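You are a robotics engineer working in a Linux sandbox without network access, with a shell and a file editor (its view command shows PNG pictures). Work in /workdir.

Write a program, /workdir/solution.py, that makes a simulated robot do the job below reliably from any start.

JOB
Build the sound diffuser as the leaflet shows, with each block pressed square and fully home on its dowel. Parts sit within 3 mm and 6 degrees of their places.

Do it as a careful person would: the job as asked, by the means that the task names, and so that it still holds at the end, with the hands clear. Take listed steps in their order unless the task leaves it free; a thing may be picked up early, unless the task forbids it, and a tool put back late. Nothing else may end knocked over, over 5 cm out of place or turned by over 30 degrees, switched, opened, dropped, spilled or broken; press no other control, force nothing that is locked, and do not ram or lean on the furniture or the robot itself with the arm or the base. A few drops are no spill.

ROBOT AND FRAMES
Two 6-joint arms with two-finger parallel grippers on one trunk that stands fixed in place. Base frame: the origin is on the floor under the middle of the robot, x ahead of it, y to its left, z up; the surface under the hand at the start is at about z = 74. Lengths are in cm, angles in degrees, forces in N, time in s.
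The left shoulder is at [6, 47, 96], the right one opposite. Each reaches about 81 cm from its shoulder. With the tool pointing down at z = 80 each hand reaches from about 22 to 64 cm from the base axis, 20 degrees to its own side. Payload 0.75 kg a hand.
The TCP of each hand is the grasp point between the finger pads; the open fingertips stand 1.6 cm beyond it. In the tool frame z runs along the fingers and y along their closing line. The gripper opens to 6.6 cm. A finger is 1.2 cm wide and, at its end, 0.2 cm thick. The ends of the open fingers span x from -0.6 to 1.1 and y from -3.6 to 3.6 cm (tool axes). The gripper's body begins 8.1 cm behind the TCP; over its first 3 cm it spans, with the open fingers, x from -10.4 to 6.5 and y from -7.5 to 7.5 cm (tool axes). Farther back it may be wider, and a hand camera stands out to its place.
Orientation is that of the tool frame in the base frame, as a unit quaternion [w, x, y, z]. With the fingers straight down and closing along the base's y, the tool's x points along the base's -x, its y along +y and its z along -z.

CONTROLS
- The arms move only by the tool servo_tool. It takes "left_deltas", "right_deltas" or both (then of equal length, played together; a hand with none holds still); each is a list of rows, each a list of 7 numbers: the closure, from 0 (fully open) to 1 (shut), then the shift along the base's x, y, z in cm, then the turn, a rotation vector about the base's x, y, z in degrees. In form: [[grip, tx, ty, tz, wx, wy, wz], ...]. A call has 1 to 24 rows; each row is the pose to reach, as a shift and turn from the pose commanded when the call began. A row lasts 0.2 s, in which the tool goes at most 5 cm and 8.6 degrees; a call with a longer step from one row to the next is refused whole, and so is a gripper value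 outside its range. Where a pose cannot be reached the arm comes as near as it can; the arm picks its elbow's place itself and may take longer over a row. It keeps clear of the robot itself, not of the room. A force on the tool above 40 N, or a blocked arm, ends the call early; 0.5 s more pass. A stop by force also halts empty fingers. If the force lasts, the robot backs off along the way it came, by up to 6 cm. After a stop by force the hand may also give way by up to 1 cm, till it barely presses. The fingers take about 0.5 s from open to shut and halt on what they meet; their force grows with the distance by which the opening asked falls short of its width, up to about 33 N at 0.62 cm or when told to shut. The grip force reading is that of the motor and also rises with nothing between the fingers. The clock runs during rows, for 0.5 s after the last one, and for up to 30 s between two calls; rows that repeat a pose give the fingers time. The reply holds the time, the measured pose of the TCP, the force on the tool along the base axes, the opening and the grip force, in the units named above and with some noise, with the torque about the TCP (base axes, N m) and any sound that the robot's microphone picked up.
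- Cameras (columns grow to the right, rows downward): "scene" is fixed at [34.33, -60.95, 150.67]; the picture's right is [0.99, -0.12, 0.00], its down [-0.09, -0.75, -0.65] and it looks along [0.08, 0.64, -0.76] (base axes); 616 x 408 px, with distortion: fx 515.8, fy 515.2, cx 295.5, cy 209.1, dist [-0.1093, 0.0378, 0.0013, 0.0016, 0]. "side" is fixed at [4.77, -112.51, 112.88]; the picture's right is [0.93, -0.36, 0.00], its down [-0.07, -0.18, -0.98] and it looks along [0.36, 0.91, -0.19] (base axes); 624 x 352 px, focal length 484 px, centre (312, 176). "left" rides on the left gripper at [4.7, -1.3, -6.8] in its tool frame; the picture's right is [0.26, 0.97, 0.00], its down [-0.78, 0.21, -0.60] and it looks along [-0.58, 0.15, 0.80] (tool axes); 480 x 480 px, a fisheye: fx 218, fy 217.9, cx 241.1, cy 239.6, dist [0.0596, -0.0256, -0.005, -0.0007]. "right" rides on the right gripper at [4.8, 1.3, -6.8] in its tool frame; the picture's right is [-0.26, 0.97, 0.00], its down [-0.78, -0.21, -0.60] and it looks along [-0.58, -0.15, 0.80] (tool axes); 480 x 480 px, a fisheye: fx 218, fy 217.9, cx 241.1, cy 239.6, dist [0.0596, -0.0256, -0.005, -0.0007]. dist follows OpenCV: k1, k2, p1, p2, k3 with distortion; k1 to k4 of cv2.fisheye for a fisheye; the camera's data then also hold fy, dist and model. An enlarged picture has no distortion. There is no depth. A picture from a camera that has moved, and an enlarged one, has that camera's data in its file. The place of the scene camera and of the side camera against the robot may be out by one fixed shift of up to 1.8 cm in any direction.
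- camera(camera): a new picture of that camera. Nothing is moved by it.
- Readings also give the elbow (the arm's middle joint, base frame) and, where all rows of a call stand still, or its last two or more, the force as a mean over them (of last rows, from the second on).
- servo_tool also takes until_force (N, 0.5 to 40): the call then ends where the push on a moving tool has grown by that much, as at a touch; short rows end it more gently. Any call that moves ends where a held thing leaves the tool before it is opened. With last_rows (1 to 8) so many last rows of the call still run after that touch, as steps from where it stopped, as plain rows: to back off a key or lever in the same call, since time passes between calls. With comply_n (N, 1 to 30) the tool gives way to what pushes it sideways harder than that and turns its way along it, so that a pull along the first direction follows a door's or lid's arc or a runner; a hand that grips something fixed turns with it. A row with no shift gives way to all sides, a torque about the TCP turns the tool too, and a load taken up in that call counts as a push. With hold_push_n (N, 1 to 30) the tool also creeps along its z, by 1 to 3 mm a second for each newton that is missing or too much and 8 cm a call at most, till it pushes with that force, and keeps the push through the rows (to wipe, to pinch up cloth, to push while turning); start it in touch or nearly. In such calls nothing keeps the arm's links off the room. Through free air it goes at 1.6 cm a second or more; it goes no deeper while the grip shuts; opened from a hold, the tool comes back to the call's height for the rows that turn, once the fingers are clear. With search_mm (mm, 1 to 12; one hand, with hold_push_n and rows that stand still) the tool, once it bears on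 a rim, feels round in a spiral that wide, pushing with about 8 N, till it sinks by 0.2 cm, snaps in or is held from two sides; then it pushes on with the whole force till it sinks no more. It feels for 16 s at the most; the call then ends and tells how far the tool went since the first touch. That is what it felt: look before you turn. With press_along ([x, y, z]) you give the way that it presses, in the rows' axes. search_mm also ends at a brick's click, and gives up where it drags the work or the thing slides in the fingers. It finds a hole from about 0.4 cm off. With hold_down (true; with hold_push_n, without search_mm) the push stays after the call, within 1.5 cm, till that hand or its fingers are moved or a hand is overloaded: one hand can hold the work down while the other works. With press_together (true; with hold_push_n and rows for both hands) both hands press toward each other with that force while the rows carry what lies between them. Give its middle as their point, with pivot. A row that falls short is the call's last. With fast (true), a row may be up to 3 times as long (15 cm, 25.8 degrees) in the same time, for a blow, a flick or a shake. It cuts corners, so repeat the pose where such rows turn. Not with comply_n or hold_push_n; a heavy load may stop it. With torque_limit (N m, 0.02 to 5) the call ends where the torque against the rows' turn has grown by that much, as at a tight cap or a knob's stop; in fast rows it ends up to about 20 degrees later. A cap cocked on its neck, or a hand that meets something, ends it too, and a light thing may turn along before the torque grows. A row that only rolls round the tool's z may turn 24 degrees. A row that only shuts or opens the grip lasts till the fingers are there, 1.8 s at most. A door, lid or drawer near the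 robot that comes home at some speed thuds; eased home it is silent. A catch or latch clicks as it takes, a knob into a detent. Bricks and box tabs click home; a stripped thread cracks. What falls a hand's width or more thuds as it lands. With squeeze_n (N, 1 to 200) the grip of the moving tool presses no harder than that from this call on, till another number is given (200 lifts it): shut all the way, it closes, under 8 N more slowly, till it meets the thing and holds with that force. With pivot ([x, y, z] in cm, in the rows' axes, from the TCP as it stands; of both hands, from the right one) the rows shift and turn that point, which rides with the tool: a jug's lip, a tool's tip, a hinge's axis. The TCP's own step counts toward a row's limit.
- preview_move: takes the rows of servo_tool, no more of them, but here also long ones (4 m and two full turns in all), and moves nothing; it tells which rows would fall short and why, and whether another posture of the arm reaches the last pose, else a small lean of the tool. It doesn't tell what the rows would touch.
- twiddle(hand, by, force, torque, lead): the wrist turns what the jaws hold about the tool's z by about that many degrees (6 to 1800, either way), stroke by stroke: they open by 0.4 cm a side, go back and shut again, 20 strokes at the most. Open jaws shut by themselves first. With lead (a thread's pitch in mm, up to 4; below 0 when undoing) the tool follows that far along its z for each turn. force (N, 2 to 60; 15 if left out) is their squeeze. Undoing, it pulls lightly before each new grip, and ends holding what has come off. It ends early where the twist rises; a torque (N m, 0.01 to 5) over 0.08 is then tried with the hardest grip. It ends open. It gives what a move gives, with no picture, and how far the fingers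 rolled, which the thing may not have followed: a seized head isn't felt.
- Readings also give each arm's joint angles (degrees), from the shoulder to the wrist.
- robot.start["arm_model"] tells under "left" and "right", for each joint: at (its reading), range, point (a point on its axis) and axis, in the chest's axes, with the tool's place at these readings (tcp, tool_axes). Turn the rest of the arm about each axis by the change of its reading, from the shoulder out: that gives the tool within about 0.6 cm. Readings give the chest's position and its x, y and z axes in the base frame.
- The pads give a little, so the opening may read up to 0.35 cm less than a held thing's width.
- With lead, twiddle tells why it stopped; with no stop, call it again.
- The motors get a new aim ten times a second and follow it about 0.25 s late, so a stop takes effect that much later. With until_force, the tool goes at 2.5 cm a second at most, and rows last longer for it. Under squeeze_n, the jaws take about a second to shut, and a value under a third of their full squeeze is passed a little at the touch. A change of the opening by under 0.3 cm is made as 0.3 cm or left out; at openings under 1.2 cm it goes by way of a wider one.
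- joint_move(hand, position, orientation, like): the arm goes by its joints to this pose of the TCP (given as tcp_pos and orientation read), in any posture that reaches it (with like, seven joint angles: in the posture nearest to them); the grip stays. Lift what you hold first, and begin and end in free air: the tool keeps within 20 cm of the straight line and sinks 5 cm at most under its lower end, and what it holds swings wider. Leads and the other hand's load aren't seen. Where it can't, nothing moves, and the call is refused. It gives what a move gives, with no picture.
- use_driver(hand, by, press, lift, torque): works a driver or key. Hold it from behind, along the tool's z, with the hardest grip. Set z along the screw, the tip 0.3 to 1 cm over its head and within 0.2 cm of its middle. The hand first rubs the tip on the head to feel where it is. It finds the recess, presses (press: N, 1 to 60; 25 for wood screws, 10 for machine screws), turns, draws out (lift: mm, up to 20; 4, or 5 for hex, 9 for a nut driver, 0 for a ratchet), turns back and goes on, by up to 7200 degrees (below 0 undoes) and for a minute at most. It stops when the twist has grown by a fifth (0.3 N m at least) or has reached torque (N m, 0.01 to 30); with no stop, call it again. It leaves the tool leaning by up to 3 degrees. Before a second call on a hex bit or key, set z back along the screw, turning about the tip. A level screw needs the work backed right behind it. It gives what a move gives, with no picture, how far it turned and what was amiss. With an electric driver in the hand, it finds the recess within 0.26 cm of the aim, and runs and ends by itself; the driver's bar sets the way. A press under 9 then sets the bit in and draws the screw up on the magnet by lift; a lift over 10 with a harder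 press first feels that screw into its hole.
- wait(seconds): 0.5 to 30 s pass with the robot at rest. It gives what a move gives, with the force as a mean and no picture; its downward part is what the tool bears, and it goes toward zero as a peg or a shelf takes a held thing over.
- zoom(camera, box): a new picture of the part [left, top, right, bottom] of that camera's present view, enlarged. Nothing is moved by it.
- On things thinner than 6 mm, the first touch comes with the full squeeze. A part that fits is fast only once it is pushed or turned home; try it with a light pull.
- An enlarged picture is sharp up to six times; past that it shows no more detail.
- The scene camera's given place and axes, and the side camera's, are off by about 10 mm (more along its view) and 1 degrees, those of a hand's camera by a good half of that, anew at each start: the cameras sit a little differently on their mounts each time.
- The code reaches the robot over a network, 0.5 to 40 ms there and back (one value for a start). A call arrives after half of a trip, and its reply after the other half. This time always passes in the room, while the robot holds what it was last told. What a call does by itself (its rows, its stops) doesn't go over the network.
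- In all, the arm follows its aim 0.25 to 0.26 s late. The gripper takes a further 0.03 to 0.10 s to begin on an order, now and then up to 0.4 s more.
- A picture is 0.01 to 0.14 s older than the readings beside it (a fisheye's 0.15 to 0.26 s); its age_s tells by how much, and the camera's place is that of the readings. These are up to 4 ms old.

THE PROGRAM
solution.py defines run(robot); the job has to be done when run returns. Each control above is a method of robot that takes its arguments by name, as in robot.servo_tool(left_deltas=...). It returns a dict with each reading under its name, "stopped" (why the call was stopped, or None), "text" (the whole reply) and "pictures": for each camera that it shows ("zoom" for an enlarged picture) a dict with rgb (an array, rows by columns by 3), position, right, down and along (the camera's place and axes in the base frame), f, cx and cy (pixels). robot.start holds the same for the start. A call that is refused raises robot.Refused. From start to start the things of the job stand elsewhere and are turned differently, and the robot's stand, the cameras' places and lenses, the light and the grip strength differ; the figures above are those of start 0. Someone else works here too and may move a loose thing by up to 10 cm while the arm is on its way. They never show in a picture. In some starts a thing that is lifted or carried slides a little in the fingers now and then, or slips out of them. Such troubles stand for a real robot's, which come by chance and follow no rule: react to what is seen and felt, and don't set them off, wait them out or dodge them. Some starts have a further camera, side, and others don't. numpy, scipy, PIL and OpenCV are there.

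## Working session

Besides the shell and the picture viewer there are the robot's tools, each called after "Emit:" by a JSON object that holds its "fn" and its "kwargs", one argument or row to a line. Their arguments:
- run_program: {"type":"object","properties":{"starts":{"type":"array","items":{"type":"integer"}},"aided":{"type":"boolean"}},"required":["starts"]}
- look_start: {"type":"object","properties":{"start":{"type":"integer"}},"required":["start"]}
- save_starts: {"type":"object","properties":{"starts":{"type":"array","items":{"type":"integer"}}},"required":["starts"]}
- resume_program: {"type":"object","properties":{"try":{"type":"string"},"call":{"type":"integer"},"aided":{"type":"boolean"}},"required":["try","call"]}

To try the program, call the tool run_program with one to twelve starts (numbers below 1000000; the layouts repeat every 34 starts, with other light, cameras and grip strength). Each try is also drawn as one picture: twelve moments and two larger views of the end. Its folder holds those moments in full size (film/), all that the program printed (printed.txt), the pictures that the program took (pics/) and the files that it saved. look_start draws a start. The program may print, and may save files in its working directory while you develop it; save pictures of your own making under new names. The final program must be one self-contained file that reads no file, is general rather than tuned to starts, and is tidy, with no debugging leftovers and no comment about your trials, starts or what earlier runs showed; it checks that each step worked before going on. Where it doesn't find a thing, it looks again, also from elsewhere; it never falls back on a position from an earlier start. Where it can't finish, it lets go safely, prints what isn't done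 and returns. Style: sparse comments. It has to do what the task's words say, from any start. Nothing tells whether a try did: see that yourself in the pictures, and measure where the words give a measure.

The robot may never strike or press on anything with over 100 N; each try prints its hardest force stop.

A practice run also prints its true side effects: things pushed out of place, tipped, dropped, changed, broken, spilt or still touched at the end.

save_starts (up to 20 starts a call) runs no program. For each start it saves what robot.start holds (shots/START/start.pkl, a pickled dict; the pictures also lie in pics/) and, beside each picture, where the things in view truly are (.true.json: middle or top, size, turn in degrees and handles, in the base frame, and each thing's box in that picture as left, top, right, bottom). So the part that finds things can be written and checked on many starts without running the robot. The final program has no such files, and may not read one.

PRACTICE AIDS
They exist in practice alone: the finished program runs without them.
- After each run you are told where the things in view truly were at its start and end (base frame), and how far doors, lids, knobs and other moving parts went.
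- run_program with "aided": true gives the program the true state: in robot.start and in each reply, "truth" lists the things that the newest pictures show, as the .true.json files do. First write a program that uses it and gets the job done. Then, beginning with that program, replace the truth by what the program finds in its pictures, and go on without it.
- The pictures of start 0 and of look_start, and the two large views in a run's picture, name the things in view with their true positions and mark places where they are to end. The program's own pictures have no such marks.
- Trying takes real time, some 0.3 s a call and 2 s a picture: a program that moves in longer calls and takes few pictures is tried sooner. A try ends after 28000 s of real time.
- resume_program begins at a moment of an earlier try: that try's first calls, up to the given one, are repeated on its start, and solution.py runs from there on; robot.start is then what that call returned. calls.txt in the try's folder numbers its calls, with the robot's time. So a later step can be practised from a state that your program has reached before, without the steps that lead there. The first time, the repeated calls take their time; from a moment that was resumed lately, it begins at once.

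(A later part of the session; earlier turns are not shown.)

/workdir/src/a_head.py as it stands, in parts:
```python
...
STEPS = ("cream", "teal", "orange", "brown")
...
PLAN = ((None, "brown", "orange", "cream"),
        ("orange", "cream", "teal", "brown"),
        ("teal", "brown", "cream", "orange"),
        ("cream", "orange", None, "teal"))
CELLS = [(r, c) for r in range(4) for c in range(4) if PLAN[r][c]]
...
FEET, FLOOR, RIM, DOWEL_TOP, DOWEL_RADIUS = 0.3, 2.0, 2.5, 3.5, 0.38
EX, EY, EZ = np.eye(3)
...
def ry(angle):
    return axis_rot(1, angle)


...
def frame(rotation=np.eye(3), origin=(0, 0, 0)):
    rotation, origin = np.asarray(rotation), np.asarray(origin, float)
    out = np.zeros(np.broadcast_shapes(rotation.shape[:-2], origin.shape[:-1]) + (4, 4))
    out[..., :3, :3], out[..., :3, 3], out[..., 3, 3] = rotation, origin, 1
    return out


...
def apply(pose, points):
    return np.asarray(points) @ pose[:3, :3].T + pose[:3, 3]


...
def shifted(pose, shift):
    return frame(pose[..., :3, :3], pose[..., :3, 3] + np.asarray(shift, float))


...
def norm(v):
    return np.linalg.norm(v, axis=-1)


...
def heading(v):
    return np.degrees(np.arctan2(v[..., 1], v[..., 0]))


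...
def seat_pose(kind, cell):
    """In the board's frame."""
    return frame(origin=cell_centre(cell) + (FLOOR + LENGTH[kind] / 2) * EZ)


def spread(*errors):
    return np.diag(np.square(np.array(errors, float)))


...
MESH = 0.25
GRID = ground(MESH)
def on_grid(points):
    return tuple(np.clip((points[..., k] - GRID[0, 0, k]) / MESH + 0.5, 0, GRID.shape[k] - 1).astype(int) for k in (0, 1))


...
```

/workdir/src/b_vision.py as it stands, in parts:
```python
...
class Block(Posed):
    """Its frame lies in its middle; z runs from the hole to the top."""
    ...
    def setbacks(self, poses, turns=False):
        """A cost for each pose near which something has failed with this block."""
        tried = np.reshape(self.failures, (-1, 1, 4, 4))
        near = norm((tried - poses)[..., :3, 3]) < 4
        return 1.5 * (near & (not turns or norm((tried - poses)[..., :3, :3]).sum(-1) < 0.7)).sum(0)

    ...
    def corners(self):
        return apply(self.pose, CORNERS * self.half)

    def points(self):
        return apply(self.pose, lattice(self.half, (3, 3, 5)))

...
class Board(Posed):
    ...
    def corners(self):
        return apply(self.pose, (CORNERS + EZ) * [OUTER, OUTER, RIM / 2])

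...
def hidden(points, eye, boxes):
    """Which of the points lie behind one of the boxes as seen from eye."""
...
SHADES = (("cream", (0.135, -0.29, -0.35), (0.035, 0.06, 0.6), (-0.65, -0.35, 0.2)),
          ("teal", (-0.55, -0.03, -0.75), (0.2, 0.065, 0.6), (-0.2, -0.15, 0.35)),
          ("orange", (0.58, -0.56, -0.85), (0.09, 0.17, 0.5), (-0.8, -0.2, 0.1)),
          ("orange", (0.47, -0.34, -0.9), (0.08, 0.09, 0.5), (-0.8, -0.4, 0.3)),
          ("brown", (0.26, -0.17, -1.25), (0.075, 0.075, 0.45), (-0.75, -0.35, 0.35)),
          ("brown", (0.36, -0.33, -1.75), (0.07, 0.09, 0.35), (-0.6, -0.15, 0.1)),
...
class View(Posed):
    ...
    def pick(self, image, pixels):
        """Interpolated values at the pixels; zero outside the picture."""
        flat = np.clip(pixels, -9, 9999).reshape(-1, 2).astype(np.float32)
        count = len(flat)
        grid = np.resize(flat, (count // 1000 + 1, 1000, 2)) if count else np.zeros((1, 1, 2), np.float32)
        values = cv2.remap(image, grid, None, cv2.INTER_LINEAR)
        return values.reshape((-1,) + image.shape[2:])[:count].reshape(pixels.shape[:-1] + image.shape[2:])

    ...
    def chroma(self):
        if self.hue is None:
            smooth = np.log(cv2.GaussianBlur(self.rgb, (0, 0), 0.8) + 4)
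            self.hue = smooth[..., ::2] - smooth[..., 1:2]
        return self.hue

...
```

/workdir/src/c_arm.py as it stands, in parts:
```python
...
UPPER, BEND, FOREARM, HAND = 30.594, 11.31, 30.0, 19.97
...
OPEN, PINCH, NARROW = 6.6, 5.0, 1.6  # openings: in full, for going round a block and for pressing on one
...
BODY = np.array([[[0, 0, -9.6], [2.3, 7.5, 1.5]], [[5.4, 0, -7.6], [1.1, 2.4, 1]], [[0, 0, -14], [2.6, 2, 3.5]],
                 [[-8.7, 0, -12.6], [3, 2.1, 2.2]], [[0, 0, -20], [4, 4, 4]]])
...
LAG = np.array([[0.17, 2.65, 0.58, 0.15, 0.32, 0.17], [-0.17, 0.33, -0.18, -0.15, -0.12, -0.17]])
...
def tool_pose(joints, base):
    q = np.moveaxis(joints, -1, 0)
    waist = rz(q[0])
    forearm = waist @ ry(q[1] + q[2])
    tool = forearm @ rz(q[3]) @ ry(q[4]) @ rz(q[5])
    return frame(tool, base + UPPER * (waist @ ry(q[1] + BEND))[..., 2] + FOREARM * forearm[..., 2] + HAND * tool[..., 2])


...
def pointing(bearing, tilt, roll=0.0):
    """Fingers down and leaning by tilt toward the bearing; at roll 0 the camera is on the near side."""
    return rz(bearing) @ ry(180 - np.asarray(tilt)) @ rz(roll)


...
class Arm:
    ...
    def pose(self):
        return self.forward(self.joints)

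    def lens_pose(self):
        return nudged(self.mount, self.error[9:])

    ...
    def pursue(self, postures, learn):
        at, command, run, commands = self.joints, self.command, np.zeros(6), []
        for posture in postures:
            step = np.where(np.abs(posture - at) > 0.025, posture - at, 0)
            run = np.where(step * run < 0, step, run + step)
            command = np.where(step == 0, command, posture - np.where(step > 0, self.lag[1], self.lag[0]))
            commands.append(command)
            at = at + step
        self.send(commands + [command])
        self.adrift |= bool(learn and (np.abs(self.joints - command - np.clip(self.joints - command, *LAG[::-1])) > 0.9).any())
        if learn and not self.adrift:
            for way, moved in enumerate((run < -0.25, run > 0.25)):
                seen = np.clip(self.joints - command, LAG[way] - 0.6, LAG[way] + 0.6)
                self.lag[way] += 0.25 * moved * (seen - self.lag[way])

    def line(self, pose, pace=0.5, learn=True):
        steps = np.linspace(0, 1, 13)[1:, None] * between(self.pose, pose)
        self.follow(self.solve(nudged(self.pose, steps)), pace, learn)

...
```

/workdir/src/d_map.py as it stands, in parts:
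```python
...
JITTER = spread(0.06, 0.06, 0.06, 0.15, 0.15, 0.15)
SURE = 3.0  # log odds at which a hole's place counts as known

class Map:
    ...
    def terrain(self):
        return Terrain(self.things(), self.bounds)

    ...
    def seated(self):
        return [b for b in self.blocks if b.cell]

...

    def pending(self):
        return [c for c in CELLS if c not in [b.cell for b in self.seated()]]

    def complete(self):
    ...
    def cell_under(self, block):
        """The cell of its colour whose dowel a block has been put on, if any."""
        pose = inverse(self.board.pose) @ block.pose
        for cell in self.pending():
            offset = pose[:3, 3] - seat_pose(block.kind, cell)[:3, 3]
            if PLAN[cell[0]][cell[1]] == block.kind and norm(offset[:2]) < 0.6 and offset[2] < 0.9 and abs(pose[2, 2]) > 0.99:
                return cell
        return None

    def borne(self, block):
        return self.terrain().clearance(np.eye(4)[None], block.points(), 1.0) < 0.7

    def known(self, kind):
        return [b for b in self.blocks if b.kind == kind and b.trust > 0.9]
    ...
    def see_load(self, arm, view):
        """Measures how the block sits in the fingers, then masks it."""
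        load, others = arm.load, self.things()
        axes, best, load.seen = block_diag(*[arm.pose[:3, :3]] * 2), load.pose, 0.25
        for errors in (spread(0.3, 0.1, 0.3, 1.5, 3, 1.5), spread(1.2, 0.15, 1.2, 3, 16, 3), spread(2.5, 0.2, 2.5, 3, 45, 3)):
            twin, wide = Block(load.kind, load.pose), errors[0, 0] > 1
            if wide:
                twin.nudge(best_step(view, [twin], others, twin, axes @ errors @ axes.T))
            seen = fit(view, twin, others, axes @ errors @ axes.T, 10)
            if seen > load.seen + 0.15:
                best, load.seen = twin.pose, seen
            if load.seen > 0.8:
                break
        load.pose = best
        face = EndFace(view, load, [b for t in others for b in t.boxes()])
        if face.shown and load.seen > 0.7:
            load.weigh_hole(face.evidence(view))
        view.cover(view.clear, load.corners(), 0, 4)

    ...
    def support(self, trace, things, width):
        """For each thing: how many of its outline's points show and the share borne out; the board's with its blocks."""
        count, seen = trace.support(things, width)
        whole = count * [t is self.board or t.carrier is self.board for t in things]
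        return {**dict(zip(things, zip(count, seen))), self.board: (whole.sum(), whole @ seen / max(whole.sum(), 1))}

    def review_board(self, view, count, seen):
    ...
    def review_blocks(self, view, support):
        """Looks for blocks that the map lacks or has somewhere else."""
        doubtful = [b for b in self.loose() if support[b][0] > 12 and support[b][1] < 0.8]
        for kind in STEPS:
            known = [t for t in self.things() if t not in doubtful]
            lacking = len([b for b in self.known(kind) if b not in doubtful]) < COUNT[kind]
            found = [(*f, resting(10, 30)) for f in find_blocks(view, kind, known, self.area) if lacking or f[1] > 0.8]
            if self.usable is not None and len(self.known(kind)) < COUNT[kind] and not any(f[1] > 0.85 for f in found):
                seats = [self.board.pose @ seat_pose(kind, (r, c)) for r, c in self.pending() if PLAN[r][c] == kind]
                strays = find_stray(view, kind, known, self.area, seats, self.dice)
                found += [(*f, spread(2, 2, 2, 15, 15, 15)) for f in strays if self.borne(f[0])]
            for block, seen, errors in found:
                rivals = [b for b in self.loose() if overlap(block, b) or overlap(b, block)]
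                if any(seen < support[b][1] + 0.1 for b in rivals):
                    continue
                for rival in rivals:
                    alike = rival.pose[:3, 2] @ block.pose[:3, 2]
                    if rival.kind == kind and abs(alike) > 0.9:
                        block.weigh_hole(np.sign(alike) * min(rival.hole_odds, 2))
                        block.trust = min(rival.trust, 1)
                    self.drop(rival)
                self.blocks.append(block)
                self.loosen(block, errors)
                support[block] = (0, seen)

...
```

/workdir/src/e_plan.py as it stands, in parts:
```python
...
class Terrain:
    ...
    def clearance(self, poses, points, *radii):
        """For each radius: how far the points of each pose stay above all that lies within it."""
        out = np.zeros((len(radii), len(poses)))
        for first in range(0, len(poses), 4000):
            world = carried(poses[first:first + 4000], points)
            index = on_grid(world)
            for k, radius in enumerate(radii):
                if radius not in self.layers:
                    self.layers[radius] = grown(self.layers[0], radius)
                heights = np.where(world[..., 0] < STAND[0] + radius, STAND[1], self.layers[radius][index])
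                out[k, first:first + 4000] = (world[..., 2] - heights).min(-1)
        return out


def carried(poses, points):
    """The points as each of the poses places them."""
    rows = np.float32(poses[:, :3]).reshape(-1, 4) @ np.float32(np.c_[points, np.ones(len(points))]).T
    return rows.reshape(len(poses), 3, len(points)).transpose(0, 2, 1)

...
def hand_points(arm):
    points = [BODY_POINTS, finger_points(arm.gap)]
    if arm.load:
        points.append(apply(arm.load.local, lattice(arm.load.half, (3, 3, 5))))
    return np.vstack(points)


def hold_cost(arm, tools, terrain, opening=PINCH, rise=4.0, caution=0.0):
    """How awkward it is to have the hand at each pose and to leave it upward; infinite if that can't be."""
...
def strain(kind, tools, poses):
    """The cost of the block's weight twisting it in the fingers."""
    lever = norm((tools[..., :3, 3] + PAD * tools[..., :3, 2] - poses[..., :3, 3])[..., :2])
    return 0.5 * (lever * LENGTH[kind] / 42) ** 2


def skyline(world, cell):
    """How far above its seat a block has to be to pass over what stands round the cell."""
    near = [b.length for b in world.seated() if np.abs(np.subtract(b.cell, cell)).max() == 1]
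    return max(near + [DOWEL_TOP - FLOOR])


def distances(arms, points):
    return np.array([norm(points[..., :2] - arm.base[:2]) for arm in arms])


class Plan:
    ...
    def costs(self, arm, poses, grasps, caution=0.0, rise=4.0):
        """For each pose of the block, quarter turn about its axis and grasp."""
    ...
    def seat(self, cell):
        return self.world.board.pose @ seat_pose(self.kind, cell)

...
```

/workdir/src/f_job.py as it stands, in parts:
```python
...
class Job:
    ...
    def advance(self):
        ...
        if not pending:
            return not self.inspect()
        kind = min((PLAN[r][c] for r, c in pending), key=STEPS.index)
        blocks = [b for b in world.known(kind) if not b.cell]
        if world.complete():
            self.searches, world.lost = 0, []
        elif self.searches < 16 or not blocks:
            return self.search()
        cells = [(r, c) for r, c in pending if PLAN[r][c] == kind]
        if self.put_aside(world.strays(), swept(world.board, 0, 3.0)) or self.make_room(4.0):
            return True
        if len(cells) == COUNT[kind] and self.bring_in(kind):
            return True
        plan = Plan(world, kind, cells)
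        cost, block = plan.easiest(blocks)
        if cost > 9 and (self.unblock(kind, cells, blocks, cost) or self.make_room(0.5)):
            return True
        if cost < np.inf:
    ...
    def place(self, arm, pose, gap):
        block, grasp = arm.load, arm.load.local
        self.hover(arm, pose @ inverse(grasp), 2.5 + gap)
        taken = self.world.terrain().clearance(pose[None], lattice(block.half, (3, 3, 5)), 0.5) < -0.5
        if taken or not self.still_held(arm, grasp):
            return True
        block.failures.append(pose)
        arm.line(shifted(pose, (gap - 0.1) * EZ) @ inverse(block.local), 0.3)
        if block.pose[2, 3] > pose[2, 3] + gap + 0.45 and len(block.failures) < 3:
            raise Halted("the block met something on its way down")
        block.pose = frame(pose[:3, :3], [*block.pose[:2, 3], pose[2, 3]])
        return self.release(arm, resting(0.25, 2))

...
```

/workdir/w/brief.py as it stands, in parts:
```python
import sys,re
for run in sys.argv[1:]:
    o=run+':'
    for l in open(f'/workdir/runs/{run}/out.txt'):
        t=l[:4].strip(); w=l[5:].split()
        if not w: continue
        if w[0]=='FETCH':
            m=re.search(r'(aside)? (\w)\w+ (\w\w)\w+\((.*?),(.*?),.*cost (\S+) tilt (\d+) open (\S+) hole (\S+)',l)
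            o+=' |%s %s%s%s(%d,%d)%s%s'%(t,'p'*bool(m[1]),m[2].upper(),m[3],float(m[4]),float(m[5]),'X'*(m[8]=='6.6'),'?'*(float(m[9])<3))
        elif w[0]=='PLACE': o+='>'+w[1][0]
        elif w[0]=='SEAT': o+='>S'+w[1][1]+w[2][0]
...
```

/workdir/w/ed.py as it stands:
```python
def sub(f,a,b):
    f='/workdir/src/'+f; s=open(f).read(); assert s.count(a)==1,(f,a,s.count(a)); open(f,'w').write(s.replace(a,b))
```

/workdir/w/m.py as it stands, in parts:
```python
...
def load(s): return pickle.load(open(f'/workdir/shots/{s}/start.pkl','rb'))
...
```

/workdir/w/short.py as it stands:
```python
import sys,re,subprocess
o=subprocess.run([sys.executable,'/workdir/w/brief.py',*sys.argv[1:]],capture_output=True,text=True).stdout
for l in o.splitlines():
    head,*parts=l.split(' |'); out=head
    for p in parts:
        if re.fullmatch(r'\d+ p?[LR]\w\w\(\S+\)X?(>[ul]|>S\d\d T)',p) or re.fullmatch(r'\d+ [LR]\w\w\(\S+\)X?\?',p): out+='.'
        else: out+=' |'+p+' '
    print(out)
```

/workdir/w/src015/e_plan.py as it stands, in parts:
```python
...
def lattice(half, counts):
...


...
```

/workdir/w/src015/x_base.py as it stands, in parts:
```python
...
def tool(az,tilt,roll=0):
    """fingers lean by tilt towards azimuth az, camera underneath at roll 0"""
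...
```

Emit:
{"fn": "run_program", "kwargs": {
  "starts": [12,23,27,17],
  "aided": true
}}

```text
start 12: the program ran to its end; ended at 1555 s after 1009 calls; force stops 2, the hardest at 40 N; side effects: none; picture: runs/025_start12/film.png
truly, at the start (base frame, cm): diffuser board middle [48.9, -1.5, 75.7], turned -90.0 degrees; cream block middle [30.3, -19.2, 75.5], turned -142.0 degrees; cream block middle [51.1, -31.7, 75.5], turned 40.0 degrees; cream block middle [34.9, 0.3, 75.5], turned -6.0 degrees; cream block middle [54.8, 26.3, 75.5], turned -136.0 degrees; teal block middle [42.9, -28.1, 76.0], turned 115.0 degrees; teal block middle [41.4, 24.6, 76.0], turned 24.0 degrees; teal block middle [51.0, 16.5, 76.0], turned -166.0 degrees; orange block middle [67.3, 20.3, 76.0], turned 53.0 degrees; orange block middle [30.9, -8.5, 76.0], turned -90.0 degrees; orange block middle [32.2, 8.6, 76.0], turned -115.0 degrees; orange block middle [63.3, 3.1, 76.0], turned -86.0 degrees; brown block middle [39.4, -20.5, 76.0], turned 29.0 degrees; brown block middle [62.9, -14.4, 76.0], turned -92.0 degrees; brown block middle [58.0, -21.4, 76.0], turned 128.0 degrees; green plug middle [38.1, 30.5, 74.6], turned -90.0 degrees
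truly, at the end (base frame, cm): diffuser board middle [36.4, 4.4, 75.7], turned -78.0 degrees; cream block middle [43.9, -0.3, 77.5], turned -77.0 degrees; cream block middle [34.9, 2.0, 77.5], turned 13.0 degrees; cream block middle [29.1, 9.2, 77.5], turned 102.0 degrees; cream block middle [38.1, 6.9, 77.5], turned -79.0 degrees; teal block middle [31.7, -3.0, 79.0], turned -165.0 degrees; teal block middle [39.0, 2.9, 79.0], turned -168.0 degrees; teal block middle [33.1, 10.1, 79.0], turned -168.0 degrees; orange block middle [43.0, 3.8, 80.5], turned -168.0 degrees; orange block middle [35.8, -2.1, 80.5], turned -78.0 degrees; orange block middle [30.0, 5.1, 80.5], turned -168.0 degrees; orange block middle [37.2, 11.0, 80.5], turned 13.0 degrees; brown block middle [39.9, -1.2, 82.0], turned -167.0 degrees; brown block middle [42.1, 7.8, 82.0], turned -77.0 degrees; brown block middle [34.0, 6.0, 82.0], turned 13.0 degrees; green plug middle [38.1, 34.5, 74.6], turned -90.0 degrees

start 23: the program ran to its end; ended at 2097 s after 1281 calls; force stops 0; side effects: none; picture: runs/025_start23/film.png
truly, at the start (base frame, cm): diffuser board middle [48.9, -1.5, 75.7], turned -90.0 degrees; cream block middle [49.0, -16.9, 75.5], turned 40.0 degrees; cream block middle [34.9, -15.1, 75.5], turned 28.0 degrees; cream block middle [56.6, 25.5, 75.5], turned -163.0 degrees; cream block middle [30.4, 24.6, 75.5], turned 23.0 degrees; teal block middle [64.5, -8.0, 76.0], turned 98.0 degrees; teal block middle [30.5, 36.0, 76.0], turned -124.0 degrees; teal block middle [48.6, 14.2, 76.0], turned 47.0 degrees; orange block middle [62.7, 12.9, 76.0], turned 46.0 degrees; orange block middle [31.9, -5.4, 76.0], turned 45.0 degrees; orange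 block middle [40.8, 20.1, 76.0], turned 82.0 degrees; orange block middle [32.9, 6.1, 76.0], turned 51.0 degrees; brown block middle [41.0, -27.6, 76.0], turned -57.0 degrees; brown block middle [48.8, -27.9, 76.0], turned -50.0 degrees; brown block middle [59.8, -27.0, 76.0], turned -11.0 degrees; green plug middle [38.1, 30.5, 74.6], turned -90.0 degrees
truly, at the end (base frame, cm): diffuser board middle [48.1, -26.7, 75.7], turned -65.0 degrees; cream block middle [39.9, -23.6, 77.5], turned 25.0 degrees; cream block middle [49.2, -23.9, 77.5], turned 25.0 degrees; cream block middle [47.2, -29.4, 77.5], turned 116.0 degrees; cream block middle [56.4, -29.7, 77.5], turned 25.0 degrees; teal block middle [50.9, -27.7, 79.0], turned -155.0 degrees; teal block middle [43.7, -21.9, 79.0], turned 23.0 degrees; teal block middle [45.1, -34.9, 79.0], turned -156.0 degrees; orange block middle [48.9, -33.2, 80.5], turned -65.0 degrees; orange block middle [54.7, -25.9, 80.5], turned 114.0 degrees; orange block middle [41.6, -27.4, 80.5], turned -155.0 degrees; orange block middle [47.5, -20.1, 80.5], turned -65.0 degrees; brown block middle [45.4, -25.6, 82.0], turned -155.0 degrees; brown block middle [80.3, -38.0, 76.0], turned -50.0 degrees; brown block middle [53.0, -22.2, 82.0], turned 115.0 degrees; blue plug middle [38.1, 43.0, 74.6], turned -90.0 degrees
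Not done: no block is seated in row 2 column 4

start 27: the program ran to its end; ended at 1051 s after 638 calls; force stops 1, the hardest at 40 N; side effects: none; picture: runs/025_start27/film.png
truly, at the start (base frame, cm): diffuser board middle [53.9, 3.5, 75.7], turned -90.0 degrees; cream block middle [57.2, -22.6, 75.5], turned -12.0 degrees; cream block middle [38.8, 4.2, 75.5], turned -73.0 degrees; cream block middle [37.9, 12.5, 75.5], turned 145.0 degrees; cream block middle [41.8, 20.5, 75.5], turned 44.0 degrees; teal block middle [35.5, -5.1, 76.0], turned -20.0 degrees; teal block middle [38.1, 29.3, 76.0], turned -131.0 degrees; teal block middle [67.4, 31.3, 76.0], turned 167.0 degrees; orange block middle [55.4, 28.4, 76.0], turned 143.0 degrees; orange block middle [43.0, -25.6, 76.0], turned 36.0 degrees; orange block middle [48.6, 19.3, 78.5], turned -100.0 degrees; orange block middle [63.1, 18.1, 76.0], turned -140.0 degrees; brown block middle [45.4, -12.7, 76.0], turned 65.0 degrees; brown block middle [58.5, -14.8, 76.0], turned -163.0 degrees; brown block middle [70.3, -27.4, 76.0], turned 85.0 degrees; green plug middle [43.1, 35.5, 74.6], turned -90.0 degrees
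truly, at the end (base frame, cm): diffuser board middle [41.4, -8.7, 75.7], turned -83.0 degrees; cream block middle [43.2, -6.4, 77.5], turned -82.0 degrees; cream block middle [48.3, -14.1, 77.5], turned 5.0 degrees; cream block middle [39.6, -11.0, 77.5], turned 97.0 degrees; cream block middle [34.5, -3.2, 77.5], turned 97.0 degrees; teal block middle [-0.4, -22.2, 6.6], turned -8.0 degrees; teal block middle [38.6, -2.7, 79.0], turned -174.0 degrees; teal block middle [35.9, -15.6, 79.0], turned -83.0 degrees; orange block middle [55.4, 28.4, 76.0], turned 143.0 degrees; orange block middle [43.0, -25.6, 76.0], turned 36.0 degrees; orange block middle [48.6, 19.3, 78.5], turned -100.0 degrees; orange block middle [63.1, 18.1, 76.0], turned -140.0 degrees; brown block middle [47.1, -39.9, 76.0], turned -38.0 degrees; brown block middle [40.1, -49.7, 76.0], turned -71.0 degrees; brown block middle [70.3, -27.4, 76.0], turned 85.0 degrees; blue plug middle [43.1, 44.0, 74.6], turned -90.0 degrees
Not done: no block is seated in row 1 column 2, row 1 column 3, row 2 column 1, row 2 column 3, row 2 column 4, row 3 column 2, row 3 column 4, row 4 column 2

start 17: the program ran to its end; ended at 1710 s after 1099 calls; force stops 0; side effects: none; picture: runs/025_start17/film.png
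truly, at the start (base frame, cm): diffuser board middle [48.9, -11.5, 75.7], turned -90.0 degrees; cream block middle [31.1, -7.8, 75.5], turned -12.0 degrees; cream block middle [67.1, -34.0, 75.5], turned 33.0 degrees; cream block middle [31.5, 1.0, 75.5], turned -23.0 degrees; cream block middle [61.0, 16.9, 75.5], turned 67.0 degrees; teal block middle [44.9, -42.1, 76.0], turned 79.0 degrees; teal block middle [32.4, 11.1, 76.0], turned -83.0 degrees; teal block middle [63.5, -3.6, 76.0], turned 92.0 degrees; orange block middle [40.5, 14.6, 76.0], turned 144.0 degrees; orange block middle [45.7, -31.6, 76.0], turned 112.0 degrees; orange block middle [43.0, 5.1, 76.0], turned -162.0 degrees; orange block middle [53.9, 8.1, 76.0], turned -112.0 degrees; brown block middle [32.0, -33.0, 76.0], turned 122.0 degrees; brown block middle [30.3, -18.4, 76.0], turned -117.0 degrees; brown block middle [58.6, -27.5, 76.0], turned 63.0 degrees; green plug middle [38.1, 20.5, 74.6], turned -90.0 degrees
truly, at the end (base frame, cm): diffuser board middle [49.6, -28.6, 75.7], turned -75.0 degrees; cream block middle [51.1, -26.1, 77.5], turned 105.0 degrees; cream block middle [48.1, -31.2, 77.5], turned 106.0 degrees; cream block middle [57.2, -33.0, 77.5], turned -164.0 degrees; cream block middle [42.0, -24.2, 77.5], turned 105.0 degrees; teal block middle [45.2, -36.2, 79.0], turned -75.0 degrees; teal block middle [46.0, -23.2, 79.0], turned -166.0 degrees; teal block middle [52.2, -30.1, 79.0], turned -165.0 degrees; orange block middle [50.0, -22.1, 80.5], turned -165.0 degrees; orange block middle [49.2, -35.2, 80.5], turned -164.0 degrees; orange block middle [43.1, -28.2, 80.5], turned -76.0 degrees; orange block middle [56.2, -29.0, 80.5], turned 15.0 degrees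; brown block middle [55.1, -25.0, 82.0], turned -165.0 degrees; brown block middle [53.2, -34.1, 82.0], turned -165.0 degrees; brown block middle [47.1, -27.2, 82.0], turned 15.0 degrees; blue plug middle [38.1, 33.0, 74.6], turned -90.0 degrees
```

```bash
cd /workdir/w; python short.py $(cd ../runs; ls -d 025_*) | cut -c1-1500; grep -A12 INJECT ../runs/025_start27/out.txt | cut -c1-200 | tail -n 16;  grep -A14 INJECT ../runs/025_start23/out.txt | cut -c1-200 | tail -n 32
```

```text
025_start12:. |92 pLor(31,8)?>u  |118 pRor(30,-8)>l SLIDE b b  |190 Lcr(54,26)>S11 T -te  |228 Lcr(33,20) INJECT [244 block has left fingers] -cr s ... |376 Lcr(31,22)>S30w T . |487 Rte(42,-28) INJECT [518 block has left fingers] -te s*5 .. |617 Rte(30,-18)? -te .... |795 Ror(50,-10) INJECT [814 block has left fingers] -or -br s ...... |1030 Lor(67,20)X [1042 block is not between fingers] ...... |1279 Rbr(41,-11) INJECT [1302 block has left fingers] -br s .... |1476 Lbr(36,-13)>S01 T INSPECT 1555 END cpu 117 steps 113 pending [] 
025_start17: s*5.. |152 pRbr(58,-27)>l SLIDE b b  |214 Rcr(31,-8)>S11w T  |267 Rcr(31,1) INJECT [285 block has left fingers] -cr s . |318 Rcr(67,-34)>S22w T . |398 Rcr(35,-5)>S30w T  |450 Rcr(42,-12)>S03 [468 block or board has shifted]>S03 T . |520 Rte(42,-13) INJECT [537 block has left fingers] -te -or s s . |576 Rte(50,-10)>S33w T . |662 Rte(49,-11)>S20w T .... |838 Ror(49,-11) INJECT [857 block has left fingers] -or -br s . |896 Ror(42,-13)>S31w T ......... |1290 Rbr(41,-14) INJECT SOUND [1317 block has left fingers] -br s s  |1329 Rbr(29,-34)>u -br ... |1480 Rbr(48,-11) -br [1492 stopped in row 5 : held thing left tool; commanded p] -br s -br  |1500 Rbr(48,-11) -br>S21 T ... |1638 Rbr(45,-12)>S13 T INSPECT 1710 END cpu 111 steps 129 pending [] 
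025_start23:... |152 pRbr(59,-27)>l SLIDE [187 stopped in row 16 : held thing left tool; commanded ] b SLIDE b -cr b . |258 Rcr(33,-27) INJECT [278 block has left fingers] -cr s  |284 pRcr(52,-29)?>l ....... |548 Rcr(43,-4) -or>S30w T . |632 Rte(42,-6)>S33w T . |728 Rte(45,-1) INJECT [756 block has left fingers] -te s ..... |927 Rte(37,-11)>S12ww T ... |1131 Ror(42,-6) INJECT [1158 block has left fingers] -or s ........... |1613 Rbr(42,-11) INJECT SOUND [1637 block has left fingers] -br s*16 . |1773 Rbr(45,-9)>S21 T s*48 2097 END cpu 166 steps 185 pending [(1, 3)] 
025_start27: -or.. |140 pRbr(58,-15) -cr>l  |166 pLcr(38,4)>u SLIDE [222 stopped in row 12 : held thing left tool; commanded ] b  |229 Lcr(41,20)>S30w T  |284 Rcr(63,-21) INJECT [308 block has left fingers] -cr s .. |376 Rcr(38,12)>S22w T .... |609 Rte(56,-22) INJECT SOUND [626 block has left fingers] -te s*16 .. |768 Rte(57,-20)>S33 T s*48 1051 END cpu 70 steps 121 pending [(0, 1), (0, 2), (1, 0), ( 
 326    v055 c203 r n14 sup 0.90/243 slack 0.07/0.11 load 0.98 [0. 0. 0.]
 326 PLACE up [ 55.67 -23.35] 0 tilt 16
--
 624 INJECT teal(38.3,-15.9,84.8)
 625    SOUND heard: thud
 626 TROUBLE the block has left the fingers gap 0.0 [ 6.98  7.7  -2.85]
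 626    drop teal(38.3,-15.9,84.9)
 628    v109 c403 r n13 sup 0.87/697 slack 0.09/0.15
 628 SEARCH 0 [4, 2, 4, 3] board 2.5
 633    v110 c406 r n13 sup 0.91/621 slack 0.04/0.06
 633 SEARCH 1 [4, 2, 4, 3] board 2.5
 635    v111 c408 r n13 sup 0.87/577 slack 0.04/0.08
 635 SEARCH 2 [4, 2, 4, 3] board 2.5
 639    v112 c410 r n13 sup 0.87/663 slack 0.03/0.04
 639 SEARCH 3 [4, 2, 4, 3] board 2.5
 643    v113 c412 r n13 sup 0.87/569 slack 0.09/0.09
--
1156 INJECT orange(58.0,-29.9,88.7)
1158 TROUBLE the block has left the fingers gap 0.0 [ 3.55  1.45 -4.18]
1158    drop orange(58.0,-29.8,88.9)
1160    v203 c739 r n14 sup 0.96/396 slack 0.03/0.12 +orange(69.0,-29.4,76.0)
1160 SEARCH 0 [4, 3, 3, 3] board 2.5
1164    v204 c742 r n14 sup 0.90/852 slack 0.07/0.15
1164 FETCH  left orange(31.8,-5.5,76.0) cost 2.1 tilt 45 open 5.0 hole 8.0 q [-50.  61.  57. -49.  67. 103.]
1176    v205 c747 l n14 sup 0.86/313 slack 0.01/0.06
1178    v206 c749 l n14 sup 0.83/241 slack 0.01/0.06
1180       line miss [-0.07  0.08 -0.12]
1182       gap 3.91
1183    v207 c753 l n14 sup 0.72/99 slack 0.10/0.20 load 1.00 [0. 0. 0.]
1183 PLACE up [43.58 -9.68] 0 tilt 44
1198    v208 c758 l n14 sup 0.88/434 slack 0.03/0.06 load 1.00 [-0.01 -0.02 -0.26]
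1200       line miss [-0.14 -0.02  0.14]
--
1635 INJECT brown(51.5,-31.1,93.5)
1636    SOUND heard: thud
1637 TROUBLE the block has left the fingers gap 0.0 [-3.6  -1.07  0.87]
1637    drop brown(51.6,-31.2,93.4)
1639    v283 c1039 r n13 sup 0.90/687 slack 0.02/0.08
1639 SEARCH 0 [4, 3, 4, 2] board 2.5
1642    v284 c1042 r n13 sup 0.87/825 slack 0.03/0.08
1642 SEARCH 1 [4, 3, 4, 2] board 2.5
1646    v285 c1044 r n13 sup 0.80/662 slack 0.04/0.12
1646 SEARCH 2 [4, 3, 4, 2] board 2.5
1657    v286 c1049 l n13 sup 0.89/692 slack 0.02/0.11
1657 SEARCH 3 [4, 3, 4, 2] board 2.5
1661    v287 c1051 l n13 sup 0.86/446 slack 0.04/0.04
1661 SEARCH 4 [4, 3, 4, 2] board 2.5
1672    v288 c1056 r n13 sup 0.91/689 slack 0.13/0.30
```

```bash
cd /workdir; ls shots | tr '\n' ' '; python - <<'E'
import pickle,glob,numpy as np
a=[]
for f in sorted(glob.glob('shots/*/start.pkl')):
    s=pickle.load(open(f,'rb')); a.append([*s['chest position'],*np.ravel(s['chest axes']),*s['left_tcp_pos'],*s['right_tcp_pos']])
a=np.array(a); np.set_printoptions(precision=2,suppress=True,linewidth=200); print(); print(a.min(0)); print(a.max(0))
E
cd src; awk 'length>120{print FILENAME": "FNR": "length}' [a-f]_*.py; python -m pyflakes --version 2>&1 | head -1
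```

```text
0 1 10 11 12 13 14 15 16 17 18 19 2 20 21 22 23 24 25 26 27 28 29 3 30 31 32 33 4 5 6 7 8 9 
[ -0.03  -0.02  95.97   1.     0.     0.    -0.     1.     0.     0.     0.     1.    28.29   0.39  95.38  26.08 -34.31  97.93]
[  0.02   0.02  96.02   1.     0.     0.     0.     1.     0.     0.     0.     1.    39.47  31.29 108.64  43.5   -3.61 108.61]
a_head.py: 139: 122
c_arm.py: 27: 122
c_arm.py: 178: 127
d_map.py: 48: 126
d_map.py: 118: 126
d_map.py: 155: 121
d_map.py: 254: 121
e_plan.py: 64: 123
e_plan.py: 148: 127
e_plan.py: 157: 125
e_plan.py: 174: 126
e_plan.py: 182: 123
e_plan.py: 183: 127
e_plan.py: 223: 128
e_plan.py: 317: 128
e_plan.py: 322: 130
e_plan.py: 348: 133
e_plan.py: 352: 122
f_job.py: 196: 121
f_job.py: 431: 128
f_job.py: 444: 125
f_job.py: 468: 125
python3.13: No module named pyflakes
```

```bash
cd /workdir/w; python - <<'E'
from ed import sub
sub('a_head.py','''    return tuple(np.clip((points[..., k] - GRID[0, 0, k]) / MESH + 0.5, 0, GRID.shape[k] - 1).astype(int) for k in (0, 1))
''','''    steps = [(points[..., k] - GRID[0, 0, k]) / MESH + 0.5 for k in (0, 1)]
    return tuple(np.clip(s, 0, size - 1).astype(int) for s, size in zip(steps, GRID.shape))
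''')
sub('c_arm.py','''    return frame(tool, base + UPPER * (waist @ ry(q[1] + BEND))[..., 2] + FOREARM * forearm[..., 2] + HAND * tool[..., 2])
''','''    upper = waist @ ry(q[1] + BEND)
    return frame(tool, base + (UPPER * upper + FOREARM * forearm + HAND * tool)[..., 2])
''')
sub('c_arm.py','''        self.adrift |= bool(learn and (np.abs(self.joints - command - np.clip(self.joints - command, *LAG[::-1])) > 0.9).any())
        if learn and not self.adrift:
            for way, moved in enumerate((run < -0.25, run > 0.25)):
                seen = np.clip(self.joints - command, LAG[way] - 0.6, LAG[way] + 0.6)
''','''        lag = self.joints - command
        self.adrift |= bool(learn and np.maximum(lag - LAG[0], LAG[1] - lag).max() > 0.9)
        if learn and not self.adrift:
            for way, moved in enumerate((run < -0.25, run > 0.25)):
                seen = np.clip(lag, LAG[way] - 0.6, LAG[way] + 0.6)
''')
sub('d_map.py','''        for cell in self.pending():
            offset = pose[:3, 3] - seat_pose(block.kind, cell)[:3, 3]
            if PLAN[cell[0]][cell[1]] == block.kind and norm(offset[:2]) < 0.6 and offset[2] < 0.9 and abs(pose[2, 2]) > 0.99:
''','''        for cell in self.pending(block.kind):
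            offset = pose[:3, 3] - seat_pose(block.kind, cell)[:3, 3]
            if norm(offset[:2]) < 0.6 and offset[2] < 0.9 and abs(pose[2, 2]) > 0.99:
''')
sub('d_map.py','''    def pending(self):
        return [c for c in CELLS if c not in [b.cell for b in self.seated()]]
''','''    def pending(self, kind=None):
        taken = [b.cell for b in self.seated()]
        return [(r, c) for r, c in CELLS if (r, c) not in taken and kind in (None, PLAN[r][c])]
''')
sub('d_map.py','''seat_pose(kind, (r, c)) for r, c in self.pending() if PLAN[r][c] == kind]''','''seat_pose(kind, cell) for cell in self.pending(kind)]''')
sub('f_job.py','''        cells = [(r, c) for r, c in pending if PLAN[r][c] == kind]
''','''        cells = world.pending(kind)
''')
sub('d_map.py','''        for errors in (spread(0.3, 0.1, 0.3, 1.5, 3, 1.5), spread(1.2, 0.15, 1.2, 3, 16, 3), spread(2.5, 0.2, 2.5, 3, 45, 3)):
''','''        for errors in SLIPS:
''')
sub('d_map.py','''SURE = 3.0''','''SLIPS = (spread(0.3, 0.1, 0.3, 1.5, 3, 1.5), spread(1.2, 0.15, 1.2, 3, 16, 3), spread(2.5, 0.2, 2.5, 3, 45, 3))
SURE = 3.0''')
sub('d_map.py','''        return {**dict(zip(things, zip(count, seen))), self.board: (whole.sum(), whole @ seen / max(whole.sum(), 1))}
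''','''        board = (whole.sum(), whole @ seen / max(whole.sum(), 1))
        return {**dict(zip(things, zip(count, seen))), self.board: board}
''') if False else None
E
cd ../src; awk 'length>120{print FILENAME": "FNR": "$0}' [a-f]_*.py
```

```text
d_map.py: 157:         """For each thing: how many of its outline's points show and the share borne out; the board's with its blocks."""
d_map.py: 256:     light, hue, wood = view.pick(view.rgb[..., 1], pixels), view.pick(view.chroma(), pixels), np.array(SHADES[-1][1][:2])
e_plan.py: 64: BODY_POINTS = np.vstack([middle + lattice(half, np.maximum(half / 1.4 + 1.6, 2).astype(int)) for middle, half in BODY[:-1]]
e_plan.py: 148:         spots = spots[(distances(world.arms, spots).min(0) < 61) & (np.abs(spots[:, 1]) < 54) & (blocked[on_grid(spots)] == 0)]
e_plan.py: 157:         cost = 0.15 * crowded[1] + 0.1 * crowded[2] + 0.6 * fringe + 0.004 * norm(places[:, :3, 3] - world.board.pose[:3, 3])
e_plan.py: 174:         cost[pose, option] = hold_cost(arm, tools, self.terrain, PINCH, rise, caution) + strain(self.kind, tools, poses[pose])
e_plan.py: 182:         seats = [self.costs(arm, self.seat(c)[None], grasps, caution, skyline(self.world, c) + 1.5)[0] for c in self.cells]
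e_plan.py: 183:         return np.reshape(seats, (len(seats), 4, len(grasps))) + np.where(np.abs(lean - 12) < 40 - 30 * caution, extra, np.inf)
e_plan.py: 223:                 cost = cost[use] + hold_cost(arm, tools[use], terrain, opening, 4.0, caution) + block.setbacks(tools[use], True)
e_plan.py: 317:         if not world.area[on_grid(twin.corners())].all() or plan.terrain.clearance(np.eye(4)[None], twin.points(), 0.25) < -1.5:
e_plan.py: 322:         cost = np.array([hold_cost(arm, tools, before, NARROW) + hold_cost(arm, shifted(tools, stroke - 1.5 * way), after, NARROW)
e_plan.py: 348:         turns = pointing(heading(point - arm.base) + dice.normal(0, 40, 900), dice.uniform(0, 55, 900), dice.uniform(-180, 180, 900))
e_plan.py: 352:             aims = np.where(hidden(aims, arm.lens_pose()[:3, 3], [(arm.load.local, arm.load.half + 1)])[:, None], 0, aims)
f_job.py: 196:                 built = [Block(PLAN[r][c], world.board.pose @ seat_pose(PLAN[r][c], (r, c))) for r, c in world.pending()]
f_job.py: 431:                     arm.line(shifted(arm.pose, -self.world.terrain().clearance(arm.pose[None], hand_points(arm), 0)[0, 0] * EZ))
f_job.py: 444:     return [(h, 0.16 * np.clip(2 * away[h], -1, 1)) for h in sorted(away, reverse=True)] + [(DOWEL_TOP - FLOOR, np.zeros(2))]
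f_job.py: 468:     for label, cells in (("no block is seated in", job.world.pending()), ("the block may not be fully home in", job.unsure)):
```

Emit:
{"fn": "save_starts", "kwargs": {
  "starts": [1000,52345,400001,777777,999998]
}}

```text
shots/1000: start.pkl, pics/000_scene.true.json, pics/000_right.true.json, pics/000_left.true.json, pics/000_side.true.json
shots/52345: start.pkl, pics/000_scene.true.json, pics/000_right.true.json, pics/000_left.true.json, pics/000_side.true.json
shots/400001: start.pkl, pics/000_scene.true.json, pics/000_right.true.json, pics/000_left.true.json, pics/000_side.true.json
shots/777777: start.pkl, pics/000_scene.true.json, pics/000_right.true.json, pics/000_left.true.json, pics/000_side.true.json
shots/999998: start.pkl, pics/000_scene.true.json, pics/000_right.true.json, pics/000_left.true.json, pics/000_side.true.json
```

```bash
cd /workdir/w; python - <<'E'
from ed import sub
sub('d_map.py','''"""For each thing: how many of its outline's points show and the share borne out; the board's with its blocks."""''','''"""For each thing: the count of its outline's points in view and the share borne out; the board with its blocks."""'''.replace("the count of its outline's points in view and the share borne out; the board with its blocks","its outline's points in view and the share borne out; the board's include its blocks'"))
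sub('d_map.py','''    light, hue, wood = view.pick(view.rgb[..., 1], pixels), view.pick(view.chroma(), pixels), np.array(SHADES[-1][1][:2])
''','''    light, hue = view.pick(view.rgb[..., 1], pixels), view.pick(view.chroma(), pixels)
    wood = np.array(SHADES[-1][1][:2])
''')
sub('e_plan.py','''BODY_POINTS = np.vstack([middle + lattice(half, np.maximum(half / 1.4 + 1.6, 2).astype(int)) for middle, half in BODY[:-1]]
''','''BODY_POINTS = np.vstack([at + lattice(half, np.maximum(half / 1.4 + 1.6, 2).astype(int)) for at, half in BODY[:-1]]
''')
sub('e_plan.py','''        spots = spots[(distances(world.arms, spots).min(0) < 61) & (np.abs(spots[:, 1]) < 54) & (blocked[on_grid(spots)] == 0)]
''','''        handy = (distances(world.arms, spots).min(0) < 61) & (np.abs(spots[:, 1]) < 54)
        spots = spots[handy & (blocked[on_grid(spots)] == 0)]
''')
sub('e_plan.py','''        cost = 0.15 * crowded[1] + 0.1 * crowded[2] + 0.6 * fringe + 0.004 * norm(places[:, :3, 3] - world.board.pose[:3, 3])
''','''        remote = norm(places[:, :3, 3] - world.board.pose[:3, 3])
        cost = 0.15 * crowded[1] + 0.1 * crowded[2] + 0.6 * fringe + 0.004 * remote
''')
sub('e_plan.py','''        cost[pose, option] = hold_cost(arm, tools, self.terrain, PINCH, rise, caution) + strain(self.kind, tools, poses[pose])
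''','''        cost[pose, option] = hold_cost(arm, tools, self.terrain, PINCH, rise, caution)
        cost[pose, option] += strain(self.kind, tools, poses[pose])
''')
sub('e_plan.py','''        seats = [self.costs(arm, self.seat(c)[None], grasps, caution, skyline(self.world, c) + 1.5)[0] for c in self.cells]
        return np.reshape(seats, (len(seats), 4, len(grasps))) + np.where(np.abs(lean - 12) < 40 - 30 * caution, extra, np.inf)
''','''        extra[np.abs(lean - 12) >= 40 - 30 * caution] = np.inf
        seats = [self.costs(arm, self.seat(c)[None], grasps, caution, skyline(self.world, c) + 1.5) for c in self.cells]
        return np.reshape(seats, (len(seats), 4, len(grasps))) + extra
''')
sub('e_plan.py','''                cost = cost[use] + hold_cost(arm, tools[use], terrain, opening, 4.0, caution) + block.setbacks(tools[use], True)
''','''                cost = cost[use] + hold_cost(arm, tools[use], terrain, opening, 4.0, caution)
                cost += block.setbacks(tools[use], True)
''')
sub('e_plan.py','''        if not world.area[on_grid(twin.corners())].all() or plan.terrain.clearance(np.eye(4)[None], twin.points(), 0.25) < -1.5:
''','''        if not world.area[on_grid(twin.corners())].all() or plan.terrain.room_below(twin, 0.25) < -1.5:
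''')
sub('e_plan.py','''        return out


def carried''','''        return out

    def room_below(self, block, radius):
        return self.clearance(np.eye(4)[None], block.points(), radius)[0, 0]


def carried''')
sub('d_map.py','''    def borne(self, block):
        return self.terrain().clearance(np.eye(4)[None], block.points(), 1.0) < 0.7

''','')
sub('d_map.py','''for f in strays if self.borne(f[0])]''','''for f in strays if self.terrain().room_below(f[0], 1) < 0.7]''')
sub('f_job.py','''        taken = self.world.terrain().clearance(pose[None], lattice(block.half, (3, 3, 5)), 0.5) < -0.5
''','''        taken = self.world.terrain().room_below(Block(block.kind, pose), 0.5) < -0.5
''')
sub('e_plan.py','''        cost = np.array([hold_cost(arm, tools, before, NARROW) + hold_cost(arm, shifted(tools, stroke - 1.5 * way), after, NARROW)
''','''        ends = shifted(tools, length * way)
        cost = np.array([hold_cost(arm, tools, before, NARROW) + hold_cost(arm, ends, after, NARROW)
''')
sub('e_plan.py','''        turns = pointing(heading(point - arm.base) + dice.normal(0, 40, 900), dice.uniform(0, 55, 900), dice.uniform(-180, 180, 900))
        wide = 22 if arm.load else 11
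        aims = apply(arm.lens_pose(), dice.uniform([-wide, -12, 20], [wide, -2, 28], (900, 3)))
        if arm.load:
            aims = np.where(hidden(aims, arm.lens_pose()[:3, 3], [(arm.load.local, arm.load.half + 1)])[:, None], 0, aims)
        tools = frame(turns, point - (turns @ aims[..., None])[..., 0])
''','''        bearings, wide = heading(point - arm.base) + dice.normal(0, 40, 900), 22 if arm.load else 11
        turns = pointing(bearings, dice.uniform(0, 55, 900), dice.uniform(-180, 180, 900))
        aims = apply(arm.lens_pose(), dice.uniform([-wide, -12, 20], [wide, -2, 28], (900, 3)))
        tools = frame(turns, point - (turns @ aims[..., None])[..., 0])
        if arm.load:
            tools = tools[~hidden(aims, arm.lens_pose()[:3, 3], [(arm.load.local, arm.load.half + 1)])]
''')
sub('f_job.py','''                built = [Block(PLAN[r][c], world.board.pose @ seat_pose(PLAN[r][c], (r, c))) for r, c in world.pending()]
''','''                built = [Block(k, world.board.pose @ seat_pose(k, cell)) for k in STEPS for cell in world.pending(k)]
''')
sub('f_job.py','''                    arm.line(shifted(arm.pose, -self.world.terrain().clearance(arm.pose[None], hand_points(arm), 0)[0, 0] * EZ))
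''','''                    room = self.world.terrain().clearance(arm.pose[None], hand_points(arm), 0)[0, 0]
                    arm.line(shifted(arm.pose, -room * EZ))
''')
sub('f_job.py','''    return [(h, 0.16 * np.clip(2 * away[h], -1, 1)) for h in sorted(away, reverse=True)] + [(DOWEL_TOP - FLOOR, np.zeros(2))]
''','''    tops = [(height, 0.16 * np.clip(2 * away[height], -1, 1)) for height in sorted(away, reverse=True)]
    return tops + [(DOWEL_TOP - FLOOR, np.zeros(2))]
''')
sub('f_job.py','''    for label, cells in (("no block is seated in", job.world.pending()), ("the block may not be fully home in", job.unsure)):
''','''    faults = {"no block is seated in": job.world.pending(), "the block may not be fully home in": job.unsure}
    for label, cells in faults.items():
''')
E
cd ../src; awk 'length>120{print FILENAME": "FNR": "$0}' [a-f]_*.py; ./build.sh x_log.py; cd ..; python - <<'E'
import pickle,glob,numpy as np,json
for n in (1000, 52345, 400001, 777777, 999998):
    s=pickle.load(open(f'shots/{n}/start.pkl','rb')); t=[x for x in json.load(open(f'shots/{n}/pics/000_scene.true.json'))] 
    t0=json.load(open(f'shots/{n%34}/pics/000_scene.true.json'))
    print(n,n%34,s['chest position'],s['left_tcp_pos'],s['right_tcp_pos'],str(t)[:130],'|',str(t0)[:130])
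E
cd w; (OMP_NUM_THREADS=1 python mock.py -d 59 &  OMP_NUM_THREADS=1 python mock.py -d 61; wait)
```

```text
1000 14 [0.0, -0.0, 95.99] [38.64, 16.07, 98.51] [26.57, -11.53, 107.62] ['time_s', 'things'] | {'time_s': 0.0, 'things': [{'name': 'diffuser board', 'centre': [56.5, -5.1, 75.7], 'size': [19.1, 19.2, 3.5], 'yaw': 89.0, 'tilt'
52345 19 [0.01, -0.02, 96.01] [38.46, 16.4, 98.46] [32.4, -14.34, 106.48] ['time_s', 'things'] | {'time_s': 0.0, 'things': [{'name': 'diffuser board', 'centre': [48.7, 2.8, 75.7], 'size': [19.1, 19.2, 3.5], 'yaw': -92.0, 'tilt'
400001 25 [-0.01, -0.01, 96.01] [34.61, 7.55, 99.07] [36.18, -21.01, 99.34] ['time_s', 'things'] | {'time_s': 0.0, 'things': [{'name': 'diffuser board', 'centre': [48.9, -1.5, 75.7], 'size': [19.1, 19.2, 3.5], 'yaw': -90.0, 'tilt
777777 27 [0.01, -0.01, 95.99] [36.34, 20.68, 99.46] [34.11, -9.32, 98.06] ['time_s', 'things'] | {'time_s': 0.0, 'things': [{'name': 'diffuser board', 'centre': [53.9, 3.5, 75.7], 'size': [19.1, 19.2, 3.5], 'yaw': -90.0, 'tilt'
999998 24 [-0.02, 0.0, 95.99] [31.7, 15.88, 107.01] [32.34, -14.48, 103.47] ['time_s', 'things'] | {'time_s': 0.0, 'things': [{'name': 'diffuser board', 'centre': [57.1, 5.7, 75.7], 'size': [19.1, 19.2, 3.5], 'yaw': 122.0, 'tilt'
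61 left 0 mv 29 park 4 X 2  sim 1145 cpu 35 r [-13. -14.]
59 left 0 mv 31 park 5 X 1  sim 1161 cpu 44 r [-12.  -7.]
```

```bash
cd /workdir; python - <<'E'
import pickle,glob,numpy as np,json
for n in (1000, 52345, 400001, 777777, 999998):
    t=json.load(open(f'shots/{n}/pics/000_scene.true.json'))['things']; t0=json.load(open(f'shots/{n%34}/pics/000_scene.true.json'))['things']
    print(n,[(x['name'][:5],x['centre'],x['yaw']) for x in t[:3]],'|',[(x['name'][:5],x['centre'],x['yaw']) for x in t0[:3]])
E
```

```text
1000 [('diffu', [56.5, -5.1, 75.7], 89.0), ('cream', [46.3, -21.1, 75.5], -5.0), ('cream', [55.9, -27.8, 75.5], -24.0)] | [('diffu', [56.5, -5.1, 75.7], 89.0), ('cream', [46.3, -21.1, 75.5], -5.0), ('cream', [55.9, -27.8, 75.5], -24.0)]
52345 [('diffu', [48.7, 2.8, 75.7], -92.0), ('cream', [38.4, -24.0, 75.5], 86.0), ('cream', [33.6, -16.1, 75.5], -3.0)] | [('diffu', [48.7, 2.8, 75.7], -92.0), ('cream', [38.4, -24.0, 75.5], 86.0), ('cream', [33.6, -16.1, 75.5], -3.0)]
400001 [('diffu', [48.9, -1.5, 75.7], -90.0), ('cream', [45.4, -18.4, 75.5], 170.0), ('cream', [30.0, -11.0, 75.5], 38.0)] | [('diffu', [48.9, -1.5, 75.7], -90.0), ('cream', [45.4, -18.4, 75.5], 170.0), ('cream', [30.0, -11.0, 75.5], 38.0)]
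777777 [('diffu', [53.9, 3.5, 75.7], -90.0), ('cream', [57.2, -22.6, 75.5], -12.0), ('cream', [38.8, 4.2, 75.5], -73.0)] | [('diffu', [53.9, 3.5, 75.7], -90.0), ('cream', [57.2, -22.6, 75.5], -12.0), ('cream', [38.8, 4.2, 75.5], -73.0)]
999998 [('diffu', [57.1, 5.7, 75.7], 122.0), ('cream', [45.5, -12.6, 75.5], 63.0), ('cream', [56.6, -12.0, 75.5], -82.0)] | [('diffu', [57.1, 5.7, 75.7], 122.0), ('cream', [45.5, -12.6, 75.5], 63.0), ('cream', [56.6, -12.0, 75.5], -82.0)]
```

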